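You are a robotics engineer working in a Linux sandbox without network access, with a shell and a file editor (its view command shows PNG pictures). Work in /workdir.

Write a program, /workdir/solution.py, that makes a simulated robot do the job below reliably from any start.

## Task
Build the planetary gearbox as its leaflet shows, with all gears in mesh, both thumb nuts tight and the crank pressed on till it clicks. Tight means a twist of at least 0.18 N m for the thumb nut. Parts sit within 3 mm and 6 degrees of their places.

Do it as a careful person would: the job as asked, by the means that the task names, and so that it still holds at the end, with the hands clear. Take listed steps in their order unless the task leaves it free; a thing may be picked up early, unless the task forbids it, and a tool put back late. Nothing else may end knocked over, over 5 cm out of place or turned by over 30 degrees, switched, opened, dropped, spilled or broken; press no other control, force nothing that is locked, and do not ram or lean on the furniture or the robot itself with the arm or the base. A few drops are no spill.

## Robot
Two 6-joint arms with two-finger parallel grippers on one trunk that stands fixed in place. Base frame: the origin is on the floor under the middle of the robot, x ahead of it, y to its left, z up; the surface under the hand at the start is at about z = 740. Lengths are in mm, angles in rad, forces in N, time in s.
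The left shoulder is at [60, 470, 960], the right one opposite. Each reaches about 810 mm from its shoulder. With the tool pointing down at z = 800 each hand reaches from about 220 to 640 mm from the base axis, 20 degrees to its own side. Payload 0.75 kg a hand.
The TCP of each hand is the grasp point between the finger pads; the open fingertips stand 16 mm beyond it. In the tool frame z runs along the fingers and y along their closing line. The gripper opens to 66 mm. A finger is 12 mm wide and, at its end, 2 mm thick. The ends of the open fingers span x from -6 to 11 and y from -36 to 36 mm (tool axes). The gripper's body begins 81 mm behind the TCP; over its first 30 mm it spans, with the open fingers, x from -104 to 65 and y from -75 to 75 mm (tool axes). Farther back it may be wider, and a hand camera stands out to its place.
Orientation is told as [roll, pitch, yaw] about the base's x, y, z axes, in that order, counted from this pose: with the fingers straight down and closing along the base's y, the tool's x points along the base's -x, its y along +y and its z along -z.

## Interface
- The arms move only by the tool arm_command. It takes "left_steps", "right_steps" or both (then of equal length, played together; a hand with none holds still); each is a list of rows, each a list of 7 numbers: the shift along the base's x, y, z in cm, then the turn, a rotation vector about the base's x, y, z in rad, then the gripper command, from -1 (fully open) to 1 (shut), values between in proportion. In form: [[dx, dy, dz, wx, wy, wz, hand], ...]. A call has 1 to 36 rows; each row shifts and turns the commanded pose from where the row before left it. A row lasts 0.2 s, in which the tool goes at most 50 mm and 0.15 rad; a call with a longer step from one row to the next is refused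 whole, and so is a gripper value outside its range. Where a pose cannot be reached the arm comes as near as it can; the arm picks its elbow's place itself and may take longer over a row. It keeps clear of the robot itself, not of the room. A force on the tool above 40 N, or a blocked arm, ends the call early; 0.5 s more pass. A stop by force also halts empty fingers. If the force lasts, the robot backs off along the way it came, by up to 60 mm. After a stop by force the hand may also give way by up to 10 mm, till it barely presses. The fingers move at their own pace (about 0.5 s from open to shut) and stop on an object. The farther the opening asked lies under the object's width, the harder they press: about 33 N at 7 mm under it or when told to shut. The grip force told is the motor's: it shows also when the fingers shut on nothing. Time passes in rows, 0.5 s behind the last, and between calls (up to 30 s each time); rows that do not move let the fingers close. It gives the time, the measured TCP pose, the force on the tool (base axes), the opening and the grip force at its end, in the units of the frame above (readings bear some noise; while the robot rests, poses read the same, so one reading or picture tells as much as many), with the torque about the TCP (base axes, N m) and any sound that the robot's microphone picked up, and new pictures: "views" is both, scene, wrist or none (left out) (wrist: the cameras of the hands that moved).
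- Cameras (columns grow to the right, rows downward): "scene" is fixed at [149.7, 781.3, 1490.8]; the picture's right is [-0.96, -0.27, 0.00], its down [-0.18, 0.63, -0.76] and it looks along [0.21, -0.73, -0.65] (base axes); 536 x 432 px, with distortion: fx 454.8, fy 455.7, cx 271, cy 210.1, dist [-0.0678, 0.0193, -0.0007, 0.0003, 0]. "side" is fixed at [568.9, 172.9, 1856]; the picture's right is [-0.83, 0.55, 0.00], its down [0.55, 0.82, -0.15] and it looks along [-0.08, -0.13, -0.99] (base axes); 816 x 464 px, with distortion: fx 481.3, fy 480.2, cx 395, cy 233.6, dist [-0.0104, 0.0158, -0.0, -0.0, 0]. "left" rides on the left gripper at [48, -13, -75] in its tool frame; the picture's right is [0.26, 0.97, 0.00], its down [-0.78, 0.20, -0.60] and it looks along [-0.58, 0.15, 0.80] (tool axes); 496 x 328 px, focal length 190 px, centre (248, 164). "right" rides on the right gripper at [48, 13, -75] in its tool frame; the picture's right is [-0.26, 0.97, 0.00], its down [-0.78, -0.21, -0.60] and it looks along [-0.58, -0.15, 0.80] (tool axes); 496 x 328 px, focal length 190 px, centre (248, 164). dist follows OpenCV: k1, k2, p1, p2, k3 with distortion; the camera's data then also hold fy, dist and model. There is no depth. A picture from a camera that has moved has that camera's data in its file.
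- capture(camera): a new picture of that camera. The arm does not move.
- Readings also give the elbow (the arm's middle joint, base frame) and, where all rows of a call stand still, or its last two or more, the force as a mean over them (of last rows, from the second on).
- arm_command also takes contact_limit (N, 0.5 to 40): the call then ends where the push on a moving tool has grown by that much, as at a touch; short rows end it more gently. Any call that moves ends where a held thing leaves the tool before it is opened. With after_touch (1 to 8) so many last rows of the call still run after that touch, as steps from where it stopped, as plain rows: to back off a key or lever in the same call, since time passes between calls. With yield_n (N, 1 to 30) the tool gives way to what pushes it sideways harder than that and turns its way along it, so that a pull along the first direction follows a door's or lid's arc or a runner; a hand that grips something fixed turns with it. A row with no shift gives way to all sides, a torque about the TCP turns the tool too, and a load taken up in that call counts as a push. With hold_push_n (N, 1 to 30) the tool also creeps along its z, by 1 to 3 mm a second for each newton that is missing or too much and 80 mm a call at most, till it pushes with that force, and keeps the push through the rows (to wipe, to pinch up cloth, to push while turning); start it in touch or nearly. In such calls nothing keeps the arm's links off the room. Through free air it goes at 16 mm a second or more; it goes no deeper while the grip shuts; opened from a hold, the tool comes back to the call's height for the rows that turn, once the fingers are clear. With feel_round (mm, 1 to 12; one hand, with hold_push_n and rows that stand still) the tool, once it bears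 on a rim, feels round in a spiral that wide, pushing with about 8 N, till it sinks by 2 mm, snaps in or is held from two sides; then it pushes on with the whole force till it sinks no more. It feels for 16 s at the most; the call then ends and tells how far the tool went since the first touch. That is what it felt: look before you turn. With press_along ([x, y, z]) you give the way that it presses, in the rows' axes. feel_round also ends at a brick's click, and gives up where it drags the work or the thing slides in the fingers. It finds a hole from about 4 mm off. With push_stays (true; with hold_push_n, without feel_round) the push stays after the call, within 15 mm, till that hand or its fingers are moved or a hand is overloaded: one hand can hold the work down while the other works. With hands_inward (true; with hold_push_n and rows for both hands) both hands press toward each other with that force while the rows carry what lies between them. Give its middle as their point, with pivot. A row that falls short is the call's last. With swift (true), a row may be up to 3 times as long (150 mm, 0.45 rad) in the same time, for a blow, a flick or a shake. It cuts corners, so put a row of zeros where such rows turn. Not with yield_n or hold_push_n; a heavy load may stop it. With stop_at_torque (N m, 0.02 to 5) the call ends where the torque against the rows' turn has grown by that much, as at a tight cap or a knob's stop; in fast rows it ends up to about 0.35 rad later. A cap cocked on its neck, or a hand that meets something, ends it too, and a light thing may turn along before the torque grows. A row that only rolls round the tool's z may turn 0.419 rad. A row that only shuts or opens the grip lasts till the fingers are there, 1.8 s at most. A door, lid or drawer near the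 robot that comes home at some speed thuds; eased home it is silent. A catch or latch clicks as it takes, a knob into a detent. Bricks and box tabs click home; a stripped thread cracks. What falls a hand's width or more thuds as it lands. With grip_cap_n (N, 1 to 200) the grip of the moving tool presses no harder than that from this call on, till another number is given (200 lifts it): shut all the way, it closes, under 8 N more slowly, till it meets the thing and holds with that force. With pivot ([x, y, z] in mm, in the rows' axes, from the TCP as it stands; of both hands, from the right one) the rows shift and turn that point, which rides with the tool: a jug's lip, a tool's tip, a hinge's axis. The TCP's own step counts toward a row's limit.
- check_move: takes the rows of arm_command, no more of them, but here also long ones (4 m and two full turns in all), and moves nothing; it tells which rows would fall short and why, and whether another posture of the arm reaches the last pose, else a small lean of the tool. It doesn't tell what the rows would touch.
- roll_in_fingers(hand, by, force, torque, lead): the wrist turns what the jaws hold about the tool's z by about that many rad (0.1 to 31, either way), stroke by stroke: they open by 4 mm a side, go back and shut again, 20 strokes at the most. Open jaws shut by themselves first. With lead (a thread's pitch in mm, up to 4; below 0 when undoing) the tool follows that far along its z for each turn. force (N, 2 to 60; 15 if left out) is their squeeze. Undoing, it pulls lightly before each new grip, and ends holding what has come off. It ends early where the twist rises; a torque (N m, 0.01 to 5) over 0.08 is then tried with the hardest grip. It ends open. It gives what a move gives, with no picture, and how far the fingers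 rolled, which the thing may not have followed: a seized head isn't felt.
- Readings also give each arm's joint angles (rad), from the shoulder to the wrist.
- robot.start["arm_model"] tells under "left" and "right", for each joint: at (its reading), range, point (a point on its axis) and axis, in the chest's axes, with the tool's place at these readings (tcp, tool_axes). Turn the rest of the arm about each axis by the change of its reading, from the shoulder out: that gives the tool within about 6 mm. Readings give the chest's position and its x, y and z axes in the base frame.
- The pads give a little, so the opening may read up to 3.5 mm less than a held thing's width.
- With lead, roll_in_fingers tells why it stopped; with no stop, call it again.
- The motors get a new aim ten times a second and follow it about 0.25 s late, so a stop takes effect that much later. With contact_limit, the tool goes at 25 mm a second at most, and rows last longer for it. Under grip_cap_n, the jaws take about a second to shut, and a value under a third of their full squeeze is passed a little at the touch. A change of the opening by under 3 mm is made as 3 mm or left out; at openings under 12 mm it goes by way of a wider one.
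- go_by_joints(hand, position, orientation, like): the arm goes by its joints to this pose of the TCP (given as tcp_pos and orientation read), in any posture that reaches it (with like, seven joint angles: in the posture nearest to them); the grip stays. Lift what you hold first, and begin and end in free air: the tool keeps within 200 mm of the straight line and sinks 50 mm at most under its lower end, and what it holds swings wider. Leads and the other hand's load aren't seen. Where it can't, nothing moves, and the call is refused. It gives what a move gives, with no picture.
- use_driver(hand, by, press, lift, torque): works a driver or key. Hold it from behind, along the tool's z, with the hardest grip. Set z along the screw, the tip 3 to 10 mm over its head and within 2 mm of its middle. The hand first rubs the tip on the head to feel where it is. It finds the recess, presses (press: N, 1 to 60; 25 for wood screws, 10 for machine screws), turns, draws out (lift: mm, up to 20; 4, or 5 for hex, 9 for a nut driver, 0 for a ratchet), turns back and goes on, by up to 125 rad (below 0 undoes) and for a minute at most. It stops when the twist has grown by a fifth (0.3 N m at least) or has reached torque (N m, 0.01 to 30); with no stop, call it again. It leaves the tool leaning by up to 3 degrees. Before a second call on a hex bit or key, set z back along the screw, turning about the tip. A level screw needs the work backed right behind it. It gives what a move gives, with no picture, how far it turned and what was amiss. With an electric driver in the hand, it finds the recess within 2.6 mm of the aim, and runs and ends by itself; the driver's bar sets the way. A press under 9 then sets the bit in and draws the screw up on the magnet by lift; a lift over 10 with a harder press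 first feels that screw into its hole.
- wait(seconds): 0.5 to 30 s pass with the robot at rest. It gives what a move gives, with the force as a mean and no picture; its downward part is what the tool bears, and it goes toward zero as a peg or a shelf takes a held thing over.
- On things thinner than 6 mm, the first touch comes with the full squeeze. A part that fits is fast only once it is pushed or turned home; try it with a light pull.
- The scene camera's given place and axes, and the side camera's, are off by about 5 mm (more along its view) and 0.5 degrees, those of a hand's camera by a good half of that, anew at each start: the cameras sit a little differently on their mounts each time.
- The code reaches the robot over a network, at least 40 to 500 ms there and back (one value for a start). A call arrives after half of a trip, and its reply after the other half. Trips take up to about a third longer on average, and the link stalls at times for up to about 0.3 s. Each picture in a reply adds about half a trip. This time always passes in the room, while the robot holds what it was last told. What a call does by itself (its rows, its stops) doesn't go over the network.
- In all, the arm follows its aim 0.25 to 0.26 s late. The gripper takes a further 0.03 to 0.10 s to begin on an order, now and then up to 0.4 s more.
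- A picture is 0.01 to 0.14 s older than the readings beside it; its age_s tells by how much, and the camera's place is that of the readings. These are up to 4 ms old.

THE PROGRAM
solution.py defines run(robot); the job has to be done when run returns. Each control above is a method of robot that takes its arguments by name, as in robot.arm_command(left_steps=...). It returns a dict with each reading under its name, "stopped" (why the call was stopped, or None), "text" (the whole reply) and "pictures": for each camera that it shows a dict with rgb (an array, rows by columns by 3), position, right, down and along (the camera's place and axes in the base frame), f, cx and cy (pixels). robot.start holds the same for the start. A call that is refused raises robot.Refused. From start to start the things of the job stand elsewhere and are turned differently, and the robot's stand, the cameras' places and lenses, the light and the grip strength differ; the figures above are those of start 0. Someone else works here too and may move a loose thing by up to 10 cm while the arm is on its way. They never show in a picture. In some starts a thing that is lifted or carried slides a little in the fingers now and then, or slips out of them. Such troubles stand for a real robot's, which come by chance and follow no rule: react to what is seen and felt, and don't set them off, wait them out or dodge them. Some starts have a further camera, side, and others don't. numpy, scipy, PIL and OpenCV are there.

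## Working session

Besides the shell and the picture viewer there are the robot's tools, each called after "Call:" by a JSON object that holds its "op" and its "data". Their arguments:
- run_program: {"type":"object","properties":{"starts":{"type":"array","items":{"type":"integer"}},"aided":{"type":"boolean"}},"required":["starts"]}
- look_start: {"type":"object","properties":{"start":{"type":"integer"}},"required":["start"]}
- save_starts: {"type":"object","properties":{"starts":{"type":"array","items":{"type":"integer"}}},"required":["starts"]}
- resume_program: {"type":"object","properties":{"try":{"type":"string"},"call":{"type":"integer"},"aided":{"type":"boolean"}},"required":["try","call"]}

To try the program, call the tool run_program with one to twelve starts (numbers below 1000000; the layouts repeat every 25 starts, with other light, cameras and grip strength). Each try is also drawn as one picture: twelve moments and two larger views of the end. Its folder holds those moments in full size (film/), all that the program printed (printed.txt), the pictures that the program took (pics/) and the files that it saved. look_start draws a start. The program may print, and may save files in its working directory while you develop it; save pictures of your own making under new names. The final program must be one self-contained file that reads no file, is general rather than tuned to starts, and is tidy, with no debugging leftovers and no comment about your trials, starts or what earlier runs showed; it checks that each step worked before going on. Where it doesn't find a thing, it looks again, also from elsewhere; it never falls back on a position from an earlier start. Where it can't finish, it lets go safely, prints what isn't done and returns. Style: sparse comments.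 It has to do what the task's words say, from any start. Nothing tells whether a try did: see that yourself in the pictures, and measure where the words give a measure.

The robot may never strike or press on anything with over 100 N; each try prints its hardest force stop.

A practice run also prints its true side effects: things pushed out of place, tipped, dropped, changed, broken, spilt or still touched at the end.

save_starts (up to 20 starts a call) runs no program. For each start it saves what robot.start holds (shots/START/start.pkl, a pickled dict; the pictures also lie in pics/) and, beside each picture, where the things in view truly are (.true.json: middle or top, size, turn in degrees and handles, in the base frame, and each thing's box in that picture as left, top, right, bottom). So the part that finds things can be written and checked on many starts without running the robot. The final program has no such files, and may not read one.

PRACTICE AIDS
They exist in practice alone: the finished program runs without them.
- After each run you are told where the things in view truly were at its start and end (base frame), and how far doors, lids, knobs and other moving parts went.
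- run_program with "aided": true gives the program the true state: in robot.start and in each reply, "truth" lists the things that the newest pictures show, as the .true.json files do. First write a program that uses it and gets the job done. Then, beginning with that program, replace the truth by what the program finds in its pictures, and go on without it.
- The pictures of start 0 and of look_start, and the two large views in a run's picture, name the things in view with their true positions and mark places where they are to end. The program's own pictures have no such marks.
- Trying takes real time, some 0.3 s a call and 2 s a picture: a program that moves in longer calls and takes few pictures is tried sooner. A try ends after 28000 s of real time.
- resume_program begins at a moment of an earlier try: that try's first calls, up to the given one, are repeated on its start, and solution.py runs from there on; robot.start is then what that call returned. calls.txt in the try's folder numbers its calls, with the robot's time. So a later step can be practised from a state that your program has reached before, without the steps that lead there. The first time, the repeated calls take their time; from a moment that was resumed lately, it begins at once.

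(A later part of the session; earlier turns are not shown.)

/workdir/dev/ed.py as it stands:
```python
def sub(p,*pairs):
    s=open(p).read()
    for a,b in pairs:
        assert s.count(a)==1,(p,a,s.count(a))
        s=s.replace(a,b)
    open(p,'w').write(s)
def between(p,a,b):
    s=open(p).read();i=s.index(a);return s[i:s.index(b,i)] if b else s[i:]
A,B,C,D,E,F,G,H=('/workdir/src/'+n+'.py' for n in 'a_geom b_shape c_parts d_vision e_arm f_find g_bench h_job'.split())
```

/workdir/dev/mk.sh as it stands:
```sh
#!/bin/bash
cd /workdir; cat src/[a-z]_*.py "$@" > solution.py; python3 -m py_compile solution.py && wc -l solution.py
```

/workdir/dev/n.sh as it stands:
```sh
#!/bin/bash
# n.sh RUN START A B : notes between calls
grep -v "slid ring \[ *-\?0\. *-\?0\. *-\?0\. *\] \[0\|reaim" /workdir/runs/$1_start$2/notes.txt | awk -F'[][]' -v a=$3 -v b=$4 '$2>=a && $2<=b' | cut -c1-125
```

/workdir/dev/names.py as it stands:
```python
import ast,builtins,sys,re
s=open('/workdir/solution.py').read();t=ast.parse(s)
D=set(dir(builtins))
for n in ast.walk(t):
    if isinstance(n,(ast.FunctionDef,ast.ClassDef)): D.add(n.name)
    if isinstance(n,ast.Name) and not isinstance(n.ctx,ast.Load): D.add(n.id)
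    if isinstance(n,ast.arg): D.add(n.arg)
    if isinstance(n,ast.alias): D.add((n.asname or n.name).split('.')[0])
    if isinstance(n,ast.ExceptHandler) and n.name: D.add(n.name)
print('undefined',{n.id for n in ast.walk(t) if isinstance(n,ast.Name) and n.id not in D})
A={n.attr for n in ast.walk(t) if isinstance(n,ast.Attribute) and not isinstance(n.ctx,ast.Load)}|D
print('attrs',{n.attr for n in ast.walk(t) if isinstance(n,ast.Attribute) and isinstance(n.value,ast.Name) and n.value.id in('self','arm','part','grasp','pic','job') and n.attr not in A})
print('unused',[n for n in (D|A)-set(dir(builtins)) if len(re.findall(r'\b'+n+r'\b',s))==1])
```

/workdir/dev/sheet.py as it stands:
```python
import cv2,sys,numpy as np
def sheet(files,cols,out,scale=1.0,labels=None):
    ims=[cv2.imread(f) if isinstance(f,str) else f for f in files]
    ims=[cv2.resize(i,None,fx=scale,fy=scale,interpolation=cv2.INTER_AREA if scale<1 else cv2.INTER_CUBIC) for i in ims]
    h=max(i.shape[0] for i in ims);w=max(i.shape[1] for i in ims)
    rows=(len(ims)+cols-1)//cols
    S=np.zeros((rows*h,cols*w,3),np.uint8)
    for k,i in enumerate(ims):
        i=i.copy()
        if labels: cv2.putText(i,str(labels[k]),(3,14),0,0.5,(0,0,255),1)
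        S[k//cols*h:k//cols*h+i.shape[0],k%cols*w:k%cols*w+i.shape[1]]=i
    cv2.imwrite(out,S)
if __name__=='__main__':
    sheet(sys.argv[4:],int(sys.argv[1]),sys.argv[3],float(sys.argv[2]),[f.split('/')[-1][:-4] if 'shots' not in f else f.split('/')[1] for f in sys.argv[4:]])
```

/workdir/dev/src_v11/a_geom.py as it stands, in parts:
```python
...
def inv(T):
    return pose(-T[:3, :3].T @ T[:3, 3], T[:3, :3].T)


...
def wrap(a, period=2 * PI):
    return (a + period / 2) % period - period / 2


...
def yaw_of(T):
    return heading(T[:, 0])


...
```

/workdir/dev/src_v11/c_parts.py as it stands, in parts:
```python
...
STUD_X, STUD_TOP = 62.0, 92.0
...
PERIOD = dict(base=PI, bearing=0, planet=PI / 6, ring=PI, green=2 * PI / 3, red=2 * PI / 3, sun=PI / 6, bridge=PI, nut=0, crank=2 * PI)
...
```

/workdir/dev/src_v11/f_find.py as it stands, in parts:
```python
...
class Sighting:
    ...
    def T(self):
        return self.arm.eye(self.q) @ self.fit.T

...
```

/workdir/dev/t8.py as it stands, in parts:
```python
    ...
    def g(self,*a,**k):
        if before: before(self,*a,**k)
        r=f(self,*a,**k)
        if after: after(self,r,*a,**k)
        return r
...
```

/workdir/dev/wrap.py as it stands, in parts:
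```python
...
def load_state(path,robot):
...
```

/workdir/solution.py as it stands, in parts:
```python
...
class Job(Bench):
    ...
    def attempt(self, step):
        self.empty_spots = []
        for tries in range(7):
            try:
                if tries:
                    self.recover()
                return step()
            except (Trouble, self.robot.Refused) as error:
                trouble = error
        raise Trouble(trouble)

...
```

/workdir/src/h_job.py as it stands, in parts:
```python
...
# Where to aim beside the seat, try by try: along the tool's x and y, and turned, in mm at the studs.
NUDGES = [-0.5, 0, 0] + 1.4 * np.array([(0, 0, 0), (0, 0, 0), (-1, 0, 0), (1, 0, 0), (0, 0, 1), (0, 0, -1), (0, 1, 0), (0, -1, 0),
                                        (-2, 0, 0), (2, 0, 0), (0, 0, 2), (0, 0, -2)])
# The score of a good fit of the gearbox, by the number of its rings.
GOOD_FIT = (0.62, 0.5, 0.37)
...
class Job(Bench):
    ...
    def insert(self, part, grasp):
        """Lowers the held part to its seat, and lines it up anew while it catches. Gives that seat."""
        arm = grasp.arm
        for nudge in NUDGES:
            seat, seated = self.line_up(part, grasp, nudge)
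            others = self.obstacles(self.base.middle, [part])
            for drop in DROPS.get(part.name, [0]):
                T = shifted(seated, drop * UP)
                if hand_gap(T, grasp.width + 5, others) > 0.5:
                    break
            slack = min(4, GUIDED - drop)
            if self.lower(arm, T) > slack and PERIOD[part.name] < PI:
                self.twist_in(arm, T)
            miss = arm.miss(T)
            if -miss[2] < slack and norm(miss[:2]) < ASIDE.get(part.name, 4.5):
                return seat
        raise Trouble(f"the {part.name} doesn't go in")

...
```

```bash
cd /workdir; cat runs/056_start55/notes.txt | cut -c1-130; dev/n.sh 055 50 280 375 | cut -c1-120;  dev/n.sh 055 52 290 385 | cut -c1-120; dev/n.sh 049 45 760 1015 | cut -c1-120
```

```text
[542] STEP 12 the planet
[552] pick planet right lean -44 at [638.4 -60.1 741.9] w 32.0 cost 4.9
[560] lower planet short 1.2 miss [-1.6 -0.9] F [-4.4 -1.6  7.9]
[563] put [ 530.  -239.5  740. ]
[575] pick planet right lean 0 at [ 532.2 -239.4  739.9] w 32.1 cost 1.2
[587] lower planet short 1.7 miss [-0.   0.2] F [-2.  -2.8  6.9]
[591] lower planet short -2.6 miss [-0.6  0.4] F [ 1.7  1.7 -1.6]
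[591] inserted planet [ 0.6 -0.8  5.9]
[595] stands planet -0.3 True score 0.52 [0.3 1. ] None
[282] lower ring short 61.9 miss [-1.4  2.4] F [-4.7  7.1  8.4]
[290] lower ring short 60.7 miss [-0.3  0.8] F [-2.8  3.6  7.7]
[302] lower ring short 61.7 miss [-0.8  1.7] F [-2.   3.3  9.2]
[316] lower ring short 60.7 miss [-0.6  0.7] F [-0.3 -0.7 12.8]
[325] lower ring short 61.1 miss [ 0.5 -0.2] F [-1.4  0.7 12.4]
[336] lower ring short 59.7 miss [-0.8 -0.7] F [-3.2 10.   8.6]
[344] lower ring short 62.2 miss [-0.6  1.6] F [-3.3  4.2  8. ]
[371] lower ring short 1.0 miss [0.6 0.7] F [-2.1  2.4  6.3]
[371] inserted ring [0.8 1.5 1.2]
[375] stands ring 1.3 True score 0.83 [0.3 0.6] None
[375] STEP 5 the planet
[300] lower ring short 51.8 miss [-2.1 -0.3] F [-1.4  6.3  5.5]
[302] slid ring [-0.2 -0.2 -0.3] [-1.3 -4.4 -2.3]
[310] lower ring short 59.7 miss [-0.9  1. ] F [-0.7  1.8 10.2]
[321] lower ring short 59.8 miss [-0.8  1.4] F [-0.6  1.5  9.1]
[335] lower ring short 59.3 miss [-1.1  0.1] F [-3.4  4.  10.7]
[343] lower ring short 58.7 miss [-1.4  1.3] F [0.9 1.7 8.4]
[355] lower ring short 60.3 miss [-1.7  1.3] F [-0.4  3.  10.3]
[365] lower ring short 59.5 miss [-2.4  3.2] F [-1.2  2.9  9.2]
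[383] lower ring short -0.1 miss [-0.5  0. ] F [-0.2  1.3  5.9]
[383] inserted ring [ 1.   1.1 -0.1]
[772] lower bridge short 20.7 miss [-1.1 -1.3] F [-1.4 -4.2  9.8]
[776] slid bridge [ 0.1 -0.   6.2] [-0.3  0.7 -0.3]
[784] lower bridge short 20.6 miss [-1.  -1.3] F [ 1.9  2.8 11.7]
[793] lower bridge short 20.4 miss [-0.5 -0.3] F [-0.6 -1.  10.2]
[808] lower bridge short 17.3 miss [-0.5 -0.4] F [-0.8 -0.7  5.5]
[823] lower bridge short 20.4 miss [-0.2 -0.3] F [-0.5 -2.1 11.7]
[835] lower bridge short 20.3 miss [-0.8 -1.2] F [ 0.3  3.  12.7]
[846] lower bridge short 20.8 miss [-0.5 -0.8] F [-2.2 -4.2  9.5]
[854] lower bridge short 20.3 miss [-0.6 -1.4] F [-0.3 -0.9 11.7]
[870] lower bridge short 20.1 miss [-0.3 -0.1] F [-0.1 -1.1  8.8]
[885] lower bridge short 13.0 miss [-0.8 -0.7] F [ 0.9 -2.   8.6]
[887] slid bridge [ 0.6 -0.  -1.4] [-0.1 -4.5 -0.1]
[905] lower bridge short 20.5 miss [-0.2 -0.2] F [ 1.   2.8 12.8]
[912] lower bridge short 21.0 miss [-1. -1.] F [-5.5 -8.4  4.3]
[912] TROUBLE the bridge doesn't go in
[918] lower bridge short -3.5 miss [1.2 1.3] F [-4.7 -3.5  3.8]
[921] put [ 483.9 -199.8  740.5]
[965] search 17 []
[973] pick bridge right lean 0 at [ 481.4 -201.2  740.5] w 34.6 cost 1.0
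[982] lower bridge short 20.4 miss [-0.8 -0.9] F [ 1.8  2.6 11.6]
[990] lower bridge short 20.8 miss [-0.9 -0.7] F [-1.  -2.6  9.5]
[1001] lower bridge short 20.5 miss [-1. -1.] F [ 1.6  3.1 11.6]
[1013] lower bridge short -0.5 miss [0.2 0.9] F [-5.3 -7.6  4.4]
[1013] inserted bridge [-1.7 -0.5 -0.6]
```

```bash
cd /workdir; cat > dev/bias2.py <<'EOF'
exec(open('/workdir/dev/lib.py').read())
exec(open('/workdir/dev/wrap.py').read().split("DEBUG=[False];PROXY=[None]")[1].split('def hook')[0])
import re,collections
R=collections.defaultdict(list)
for d in sorted(sum((glob.glob(f'/workdir/runs/{p}_start*') for p in ('048','049','055')),[])):
    L=open(d+'/notes.txt').read().split('\n')
    ends={};n=0;k=None
    for l in L:
        m=re.match(r'\[(\d+)\] (\w+) ?(\w*)',l)
        if not m: continue
        c,w,p=m.groups()
        if w=='pick': n=0;hs=[]
        if w=='lower' and p!='None': n+=1
        if w=='inserted': k=(p,n)
        if w=='STEP' and k: ends[int(c)]=k;k=None
    for c,(p,n) in ends.items():
        if p not in('ring','bridge','sun','green','nut'): continue
        J=load_state(f'{d}/state{c}.pkl',None);part,g,seat,left=J.latest
        P=left@g.arm.carried
        o=left[:3,:3].T@(P[:3,3]-seat[:3,3])
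        R[p,g.arm.name].append((d[-11:],n,seat[2,3],o[0],o[1],wrap(yaw_of(P)-yaw_of(seat),PERIOD[p] or 1e-9)*STUD_X, inv(g.T)[0,3], inv(g.T)[1,3]))
for k,v in R.items():
    a=np.array([x[1:] for x in v]);print(k,len(v),'mean',a[:,2:5].mean(0),'sd',a[:,2:5].std(0),'tries',np.bincount(a[:,0].astype(int)))
for k in R:
  if k[0] in('ring',):
    print(k)
    for x in R[k]:
        if x[1]>1: print('  ',x[0],x[1],np.array(x[2:]).round(1))
EOF
python3 dev/bias2.py
```

```text
('green', 'right') 30 mean [-0.69 -0.16 -0.04] sd [0.77 0.7  0.11] tries [ 0 21  5  3  0  0  0  0  1]
('ring', 'left') 60 mean [ 0.01 -0.02 -0.04] sd [0.71 0.63 0.21] tries [ 0 30 10  1 11  0  1  0  5  0  2]
('sun', 'right') 24 mean [-0.91 -0.27 -0.08] sd [0.81 0.76 0.17] tries [ 0 14  4  2  1  0  0  1  1  0  0  0  0  0  1]
('bridge', 'left') 19 mean [-0.49  0.12 -0.01] sd [0.39 0.57 0.13] tries [ 0 16  2  1]
('nut', 'left') 59 mean [-0.66  0.1  -0.  ] sd [0.51 0.58 0.  ] tries [ 0 54  5]
('sun', 'left') 6 mean [-0.2   0.05  0.01] sd [0.35 0.47 0.17] tries [0 3 2 0 1]
('bridge', 'right') 11 mean [-0.81 -0.22  0.  ] sd [1.11 0.46 0.03] tries [0 8 2 0 1]
('nut', 'right') 1 mean [-0.8  -0.18  0.  ] sd [0. 0. 0.] tries [0 1]
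('ring', 'left')
   048_start23 2 [31.   0.1  0.1  0.   2.6 48.6]
   048_start23 4 [51.   0.1 -0.6 -0.1  2.6 48.6]
   048_start27 4 [51.   1.5 -0.  -0.   2.6 48.6]
   048_start32 4 [31.   0.2 -0.8 -0.3  2.6 48.6]
   048_start32 8 [51.  -0.9 -1.5 -0.1  2.6 48.6]
   048_start34 2 [51.  -0.5 -0.5 -0.1  2.6 48.6]
   048_start35 4 [31.   0.6  0.3  0.1  2.6 48.6]
   049_start41 8 [51.   0.3 -0.4  0.1  2.6 48.6]
   049_start42 2 [31.  -0.7 -0.4 -0.1  2.6 48.6]
   049_start43 4 [31.   0.  -1.1 -0.1  2.6 48.6]
   049_start44 2 [51.   0.1  0.8  0.   2.6 48.6]
   049_start45 4 [31.   1.1  0.2  0.1  2.6 48.6]
   049_start47 6 [31.  -0.8 -0.4 -1.3  2.6 48.6]
   049_start47 2 [51.  -0.  -0.4 -0.1  2.6 48.6]
   049_start48 10 [51.   1.2  0.2 -0.1  2.6 48.6]
   049_start49 2 [31.  -0.3 -0.2 -0.   2.6 48.6]
   055_start50 10 [31.   1.7 -0.6 -0.1  2.6 48.6]
   055_start50 4 [51.   0.8  0.3  0.1  2.6 48.6]
   055_start51 8 [31.  -0.3 -0.7  0.1  2.6 48.6]
   055_start52 8 [31.   0.1 -1.5  0.1  2.6 48.6]
   055_start52 4 [51.   0.6  0.   0.1  2.6 48.6]
   055_start54 2 [51.   0.6 -0.5  0.2  2.6 48.6]
   055_start55 2 [51.  -0.2  0.4  0.1  2.6 48.6]
   055_start56 2 [31.  -0.8  0.  -0.1  2.6 48.6]
   055_start56 4 [51.   0.1 -0.6  0.1  2.6 48.6]
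   055_start57 2 [31.   0.1 -0.   0.1  2.6 48.6]
   055_start57 4 [51.   0.9  0.7  0.1  2.6 48.6]
   055_start58 3 [31.  -0.5  0.1  0.1  2.6 48.6]
   055_start59 4 [31.   0.4 -0.6 -0.2  2.6 48.6]
   055_start59 8 [51.  -1.1 -0.3 -0.1  2.6 48.6]
```

```bash
cd /workdir; cat > /tmp/p.py <<'EOF'
exec(open('/workdir/dev/ed.py').read())
sub(H,(between(H,"NUDGES = [-0.5","# The score of a good fit"),"""NUDGES = 1.4 * np.array([(0, 0, 0), (0, 0, 0), (1, 0, 0), (-1, 0, 0), (0, -1, 0), (0, 1, 0), (0, 0, 1), (0, 0, -1),
                         (2, 0, 0), (-2, 0, 0), (0, 0, 2), (0, 0, -2)])
"""),
("""        for nudge in NUDGES:
""","""        for nudge in NUDGES + ([0.3, 0.4 * arm.side, 0] if part.name == "ring" else [-0.5, 0, 0]):
"""))
EOF
python3 /tmp/p.py; cat src/a_geom.py src/d_vision.py
```

```text
"""Builds the planetary gearbox with two soft arms, guided by the hand cameras."""
import functools
import itertools

import cv2
import numpy as np
from scipy.spatial import ConvexHull
from scipy.spatial.transform import Rotation

PI = np.pi
DEG = PI / 180
TABLE = 740.0
UP = np.array([0.0, 0.0, 1.0])
DOWN = np.diag([-1.0, 1.0, -1.0])
norm = np.linalg.norm


# ---------------------------------------------------------------- poses

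def rot(w):
    return cv2.Rodrigues(np.asarray(w, float))[0]


def rotvec(R):
    axis = np.array([R[2, 1] - R[1, 2], R[0, 2] - R[2, 0], R[1, 0] - R[0, 1]]) / 2
    cosine = (np.trace(R) - 1) / 2
    return unit(axis) * np.arctan2(norm(axis), cosine) if cosine > -0.9 else Rotation.from_matrix(R).as_rotvec()


def rot_y(a):
    return rot([0, a, 0])


def rot_z(a):
    return rot([0, 0, a])


def pose(p=(0, 0, 0), R=None):
    T = np.eye(4)
    T[:3, 3] = p
    if R is not None:
        T[:3, :3] = R
    return T


def flat_pose(x, y, z=TABLE, yaw=0.0):
    return pose([x, y, z], rot_z(yaw))


def inv(T):
    return pose(-T[:3, :3].T @ T[:3, 3], T[:3, :3].T)


def apply(T, P):
    return np.asarray(P, float) @ T[:3, :3].T + T[:3, 3]


def nudged(T, x):
    """T shifted by x[:3] and turned by x[3:], in its own axes."""
    return T @ pose(x[:3], rot(x[3:]))


def offset(A, B):
    D = inv(A) @ B
    return np.r_[D[:3, 3], rotvec(D[:3, :3])]


def shifted(T, d):
    return pose(d) @ T


def turned(T, w, about):
    return pose(about) @ pose(R=rot(w)) @ pose(-np.asarray(about, float)) @ T


def unit(v):
    return v / (norm(v, axis=-1, keepdims=True) + 1e-12)


def wrap(a, period=2 * PI):
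    return (a + period / 2) % period - period / 2


def heading(v):
    return np.arctan2(v[1], v[0])


def yaw_of(T):
    return heading(T[:, 0])


def on_table(T):
    return flat_pose(*T[:2, 3], yaw=yaw_of(T))


def polar(r, a):
    return np.array([r * np.cos(a), r * np.sin(a), 0.0])

# ---------------------------------------------------------------- pictures

def ramp(x, low, high):
    return np.clip((x - low) / (high - low), 0, 1)


def sample(image, uv):
    flat = uv.reshape(len(uv), -1, 2).astype(np.float32)
    out = cv2.remap(image, flat, None, cv2.INTER_LINEAR, borderMode=cv2.BORDER_REPLICATE)
    return out.reshape(uv.shape[:-1] + image.shape[2:])


def slopes(image):
    return np.dstack([cv2.Sobel(image, cv2.CV_32F, 1, 0), cv2.Sobel(image, cv2.CV_32F, 0, 1)]) / 8


class Picture:
    """A picture, white balanced so that the table top reads 1."""

    def __init__(self, shot):
        self.shot, self.arm, self.q = shot, None, None
        self.read = pose(shot["position"], np.c_[shot["right"], shot["down"], shot["along"]])
        self.f, self.centre = shot["f"], np.array([shot["cx"], shot["cy"]]) - 0.5
        self.raw = shot["rgb"]
        self.size = np.array(self.raw.shape[1::-1])
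        self.free = np.ones(self.raw.shape[:2], np.float32)
        self.balance(self.raw[::3, ::3].reshape(-1, 3))

    def balance(self, pixels):
        level = pixels.mean(1)
        grey = pixels[(np.ptp(pixels, axis=1) < 0.22 * level) & (level > 75) & (level < 235)]
        self.rgb = self.raw / np.float32(np.median(grey, 0) if len(grey) > 100 else 150)

    @property
    def eye(self):
        return self.arm.eye(self.q)

    def project(self, Q):
        return Q[..., :2] / np.maximum(Q[..., 2:], 1.0) * self.f + self.centre

    def rays(self, uv):
        uv = (np.asarray(uv, float) - self.centre) / self.f
        return unit(np.concatenate([uv, np.ones(uv.shape[:-1] + (1,))], -1))

    def inside(self, uv, margin=2):
        return ((uv > margin) & (uv < self.size - 1 - margin)).all(-1)

    def hide(self, points):
        uv = self.project(apply(inv(self.eye), points))
        hull = cv2.convexHull(np.clip(uv, -3000, 3000).round().astype(np.int32))
        cv2.fillConvexPoly(self.free, hull, 0)
        cv2.polylines(self.free, [hull], True, 0, 2)

    @functools.lru_cache(8)
    def paint(self, name):
        """How much each pixel looks like that paint, from 0 to 1."""
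        r, g, b = cv2.split(cv2.GaussianBlur(self.rgb, (0, 0), 0.6))
        top = np.maximum(np.maximum(r, g), b) + 0.08
        low = np.minimum(np.minimum(r, g), b)
        hue, tint = (g - b) / np.maximum(r - b, 0.02), (top - 0.08 - low) / top
        return {
            "yellow": lambda: ramp((r - b) / top, 0.18, 0.38) * ramp(hue, 0.48, 0.6) * ramp(hue, 1.2, 1.05),
            "orange": lambda: ramp((r - b) / top, 0.25, 0.45) * ramp(hue, 0.15, 0.24) * ramp(hue, 0.58, 0.48),
            "red": lambda: ramp((r - g) / top, 0.15, 0.33) * ramp(hue, 0.24, 0.14),
            "green": lambda: ramp((g - r) / top, 0.12, 0.28) * ramp((g - b) / top, 0.08, 0.18),
            "blue": lambda: ramp((b - r) / top, 0.2, 0.38) * ramp((b - g) / top, 0.1, 0.2),
            "black": lambda: ramp(top, 0.9, 0.65) * ramp(tint, 0.4, 0.25),
            "paper": lambda: ramp(low, 1.12, 1.3),
            "table": lambda: ramp(low, 0.5, 0.65) * ramp(low, 1.35, 1.18) * ramp(tint, 0.25, 0.15),
            "metal": lambda: cv2.dilate(ramp(norm(slopes(g), axis=2), 0.012, 0.04), np.ones((3, 3)))
            * ramp(cv2.blur(tint, (5, 5)), 0.26, 0.16) * ramp(cv2.blur(g, (7, 7)), 0.55, 0.7),
        }[name.split()[-1]]().astype(np.float32)


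class Edges:
    """The places across a model's edges where the picture has an edge."""
    STEP, PEAKS = 0.5, 4

    def __init__(self, pic, T, parts, screens, reach):
        eye, found, whole = inv(T)[:3, 3], [], 1
        for shape, place in parts:
            P, along, out, border = shape.outline(apply(inv(place), eye))
            P, along, out = apply(place, P), along @ place[:3, :3].T, out @ place[:3, :3].T
            Q, whole = apply(T, P), whole + len(P)
            uv = pic.project(Q)
            keep = pic.inside(uv, 3) & (Q[:, 2] > 15)
            if keep.any():
                keep &= sample(pic.free, uv[:, None])[:, 0] > 0.5
            for other, spot in [*parts, *screens]:
                if spot is not place and keep.any():
                    back = inv(spot)
                    keep[keep] = ~other.blocks_rays(apply(back, eye), apply(back, P[keep] + 0.7 * out[keep]))
            if keep.any():
                P, uv = P[keep], uv[keep]
                t = unit(pic.project(apply(T, P + 0.1 * along[keep])) - uv)
                n = t[:, ::-1] * [1, -1]
                n *= np.sign(((pic.project(apply(T, P + 0.1 * out[keep])) - uv) * n).sum(1) + 1e-9)[:, None]
                found.append((P, uv, n, *self._peaks(pic, uv, n, t, reach, shape.paint, border[keep])))
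        self.count = sum(len(f[0]) for f in found)
        self.share = self.count / whole
        if found:
            self.P, self.uv, self.n, self.at, self.power, self.worth = map(np.concatenate, zip(*found))

    def _peaks(self, pic, uv, n, t, reach, paint, border):
        s = np.arange(-reach - 2, reach + 2.1, self.STEP)
        line = uv[:, None] + s[:, None] * n[:, None]
        colour = sum(sample(pic.rgb, line + k * t[:, None]) for k in (-0.7, 0, 0.7)) / 3
        slope = norm(colour[:, 2:] - colour[:, :-2], axis=2) / (2 * self.STEP * np.sqrt(3))
        slope = cv2.GaussianBlur(slope, (5, 1), 0.9)[:, 2:-2]
        power = slope ** 2 / (slope ** 2 + (0.035 * (colour[:, 3:-3].mean(2) + 0.3)) ** 2)
        worth = np.ones(len(uv))
        if paint not in (None, "glossy black"):
            like = sample(pic.paint(paint), line)
            within, beyond = like[:, :-6], like[:, 6:]
            power *= np.where(border[:, None], 0.05 + 0.95 * within * (1 - 0.75 * beyond),
                              0.05 + 0.95 * np.maximum(within, beyond))
            worth[~border] = 0.6
        power *= (sample(pic.free, line[:, 3:-3]) > 0.5) & pic.inside(line[:, 3:-3], 1)
        a, b, c = slope[:, :-2], slope[:, 1:-1], slope[:, 2:]
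        power = power[:, 1:-1] * ((b > a) & (b >= c)) * (0.5 + 0.5 * b / (b.max(1, keepdims=True) + 1e-6))
        at = s[4:-4] + self.STEP * np.clip(0.5 * (a - c) / np.minimum(a - 2 * b + c, -1e-9), -1, 1)
        best = np.argsort(-power, axis=1)[:, :self.PEAKS]
        return np.take_along_axis(at, best, 1), np.take_along_axis(power, best, 1), worth

    def pull(self, pic, T, width):
        """Residuals across the edges at pose T, their weights and their Jacobian."""
        Q = apply(T, self.P)
        gap = self.at - ((pic.project(Q) - self.uv) * self.n).sum(1)[:, None]
        w = self.power * np.exp(-0.5 * (gap / width) ** 2)
        mass = w.sum(1)
        residual = (w * gap).sum(1) / (mass + 1e-9)
        g = np.c_[self.n, -(self.n * Q[:, :2]).sum(1) / Q[:, 2]] * (pic.f / Q[:, 2:]) @ T[:3, :3]
        return residual, self.worth * 1.2 * mass / (mass + 0.2), np.c_[g, np.cross(self.P, g)], w.max(1)


class Fit:
    def __init__(self, T, score=0.0, count=0, share=0.0, info=None):
        self.T, self.score, self.count, self.share = T, score, count, share
        self.info = np.zeros((6, 6)) if info is None else info


def fit_pose(pic, parts, T, spread, screens=(), reaches=(8, 4, 2), prior=None):
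    """Fits rigidly joined (shape, place) parts to a picture. T takes their frame to the
    camera's; spread is its doubt in mm and rad along their axes. The screens, given in
    the camera's frame, only hide."""
    prior = T if prior is None else prior
    stiff = np.diag(np.asarray(spread, float) ** -2.0)
    for reach in reaches:
        edges = Edges(pic, T, parts, [(s, inv(T) @ place) for s, place in screens], reach + 1)
        if edges.count < 12:
            return Fit(T)
        for width in np.maximum(reach * np.array([0.6, 0.6, 0.5, 0.4, 0.3, 0.3]), 0.7):
            r, w, J, near = edges.pull(pic, T, width)
            w = w / (1 + 0.4 * width ** 2)
            info = J.T @ (J * w[:, None])
            T = nudged(T, np.linalg.solve(info + stiff, J.T @ (w * r) + stiff @ offset(T, prior)))
    near = edges.pull(pic, T, 0.9)[3]
    return Fit(T, float(np.average(near, weights=edges.worth)), edges.count, edges.share, info)
```

```bash
cd /workdir; grep -H -B2 "STOP.*left the tool\|slipped out" runs/*/notes.txt | cut -c1-190 | grep -v "^--" | grep "pick\|STOP\|slipped" | tail -40
```

```text
runs/030_start3/notes.txt-[109] pick bearing right lean -44 at [661.7 -75.1 735.7] w 19.2 cost 5.6
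runs/030_start3/notes.txt:[110] STOP stopped in row 3 (right hand): the held thing left the tool; the commanded pose is now the measured one
runs/030_start3/notes.txt:[112] TROUBLE the bearing slipped out of the fingers
runs/035_start10/notes.txt-[100] pick ring left lean 0 at [384.4 129.5 740.7] w 10.9 cost 3.1
runs/035_start10/notes.txt:[101] STOP stopped in row 5 (left hand): the held thing left the tool; the commanded pose is now the measured one
runs/035_start10/notes.txt-[505] pick ring left lean 0 at [570.6 129.4 740.3] w 10.9 cost 3.6
runs/035_start10/notes.txt:[506] STOP stopped in row 9 (left hand): the held thing left the tool; the commanded pose is now the measured one
runs/035_start12/notes.txt-[511] pick red left lean 0 at [369.3 362.6 739.3] w 52.6 cost 1.6
runs/035_start12/notes.txt:[512] STOP stopped in row 10 (left hand): the held thing left the tool; the commanded pose is now the measured one
runs/035_start12/notes.txt-[600] pick ring left lean 0 at [443.8 247.  740.4] w 10.8 cost 3.0
runs/035_start12/notes.txt:[601] STOP stopped in row 8 (left hand): the held thing left the tool; the commanded pose is now the measured one
runs/041_start15/notes.txt-[404] pick ring left lean 0 at [555.5 162.4 741.4] w 10.7 cost 3.4
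runs/041_start15/notes.txt:[405] STOP stopped in row 7 (left hand): the held thing left the tool; the commanded pose is now the measured one
runs/041_start15/notes.txt-[456] pick ring left lean 0 at [486.  154.9 740.4] w 10.7 cost 3.1
runs/041_start15/notes.txt:[457] STOP stopped in row 9 (left hand): the held thing left the tool; the commanded pose is now the measured one
runs/041_start17/notes.txt-[352] pick red right lean 0 at [ 309.5 -155.2  739.1] w 52.4 cost 1.5
runs/041_start17/notes.txt:[353] STOP stopped in row 16 (right hand): the held thing left the tool; the commanded pose is now the measured one
runs/041_start19/notes.txt-[209] pick green right lean 0 at [ 570.6 -153.9  740.3] w 52.0 cost 3.2
runs/041_start19/notes.txt:[210] STOP stopped in row 6 (right hand): the held thing left the tool; the commanded pose is now the measured one
runs/043_start23/notes.txt-[174] pick green right lean 0 at [ 410.8 -401.1  742.1] w 52.4 cost 1.6
runs/043_start23/notes.txt:[175] STOP stopped in row 19 (right hand): the held thing left the tool; the commanded pose is now the measured one
runs/047_start29/notes.txt:[866] STOP stopped in row 7 (right hand): the held thing left the tool; the commanded pose is now the measured one
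runs/049_start43/notes.txt-[133] pick green right lean -12 at [ 621.5 -152.6  740.2] w 8.6 cost 3.6
runs/049_start43/notes.txt:[134] STOP stopped in row 12 (right hand): the held thing left the tool; the commanded pose is now the measured one
runs/049_start45/notes.txt-[585] pick planet right lean 12 at [227.  -94.9 739.4] w 32.2 cost 4.2
runs/049_start45/notes.txt:[586] STOP stopped in row 20 (right hand): the held thing left the tool; the commanded pose is now the measured one
runs/055_start57/notes.txt-[959] pick crank right lean 0 at [ 423.9 -305.4  740.4] w 22.9 cost 1.2
runs/055_start57/notes.txt:[960] STOP stopped in row 7 (right hand): the held thing left the tool; the commanded pose is now the measured one
```

```bash
cd /workdir; cat > /tmp/p.py <<'EOF'
exec(open('/workdir/dev/ed.py').read())
sub(H,("""            except (Trouble, self.robot.Refused) as error:
""","""            except (Trouble, ValueError, IndexError, self.robot.Refused) as error:
"""))
sub(D,("""# ---------------------------------------------------------------- pictures
""","""
# ---------------------------------------------------------------- pictures
"""))
EOF
python3 /tmp/p.py; dev/mk.sh; python3 dev/names.py; cp -r src dev/src_v12; cp solution.py dev/final_v12.py; grep -n "#" solution.py | cut -c1-170; grep -n "open(\|print(\|pickle\|truth" solution.py; awk 'length>140' solution.py | wc -l; sed -n 95,104p solution.py
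```

```text
1921 solution.py
undefined set()
attrs set()
unused ['run']
18:# ---------------------------------------------------------------- poses
100:# ---------------------------------------------------------------- shapes
235:# ---------------------------------------------------------------- the parts
285:# How the parts can lie on the table: upright, the crank also on either side, and a carrier that has fallen
286:# with its first arm up, tilted by one of these angles.
293:# ---------------------------------------------------------------- pictures
454:# ---------------------------------------------------------------- the hand
464:# Convex blocks in the tool's axes; a finger's y counts from its pad.
473:# The front and the top of the robot's deck, with the margin that the robot keeps from it.
505:# ---------------------------------------------------------------- the arms
517:    # Doubts of the calibration: joint zeros, the shoulder's place, the hand's seat.
526:        # The held part, its grasp, its pose in the tool's frame as last seen and as gripped, and where it lay.
635:        # A lasting lag is a drift of the robot's aim from the sum of the rows, unless the base weighs on the hand.
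744:# ---------------------------------------------------------------- finding things
1008:# ---------------------------------------------------------------- the bench
1091:        # The part that was last taken to the gearbox, its grasp, its seat and the tool's pose on the base.
1093:        # Where a close look didn't show the part that was sought: its name and place.
1119:    # ------------------------------------------------ getting about
1159:    # ------------------------------------------------ looking
1239:    # ------------------------------------------------ picking and putting
1330:            # Only an ear tells whether the ring has slid by a tooth.
1442:# ---------------------------------------------------------------- the job
1445:# The height of each part's underside on the base, and how far above it the part first meets its guide.
1448:# How far above its seat a part may be let go; the fingers take it as deep as they fit.
1450:# No higher above its seat than this, any part is safely on its guide.
1452:# How far above its seat a part may seem to stand; a nut rests on its thread, the bearing shows poorly.
1454:# How far the hand may end beside its aim with the part on its guide; a planet's carrier may turn.
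1456:# Where to aim beside the seat, try by try: along the tool's x and y, and turned, in mm at the studs.
1459:# The score of a good fit of the gearbox, by the number of its rings.
1462:# The twist to aim for, with a margin for its noisy reading.
1464:# Small moves of the gearbox to try when it isn't seen at its place, the least first.
1470:    # ------------------------------------------------ bringing the base within reach of both arms
1542:    # ------------------------------------------------ seats
1585:                # The camera looks past the fingers to one side, where it then sees one of the ring's ears.
1629:    # ------------------------------------------------ fitting
1707:        # For a planet the planned hold counts, for which the fingers close along the ring's wall.
1801:    # ------------------------------------------------ nuts and crank
1876:    # ------------------------------------------------ the whole job
1907:                print(f"While clearing the hands: {trouble}.")
1920:        print(f"Stopped because {trouble}. Not done: {', '.join(what for what, _ in to_do)}.")
1

def polar(r, a):
    return np.array([r * np.cos(a), r * np.sin(a), 0.0])


# ---------------------------------------------------------------- shapes

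class Shape:
    """A part made of upright cylinders (x, y, r, z0, z1), convex blocks and bores.
```

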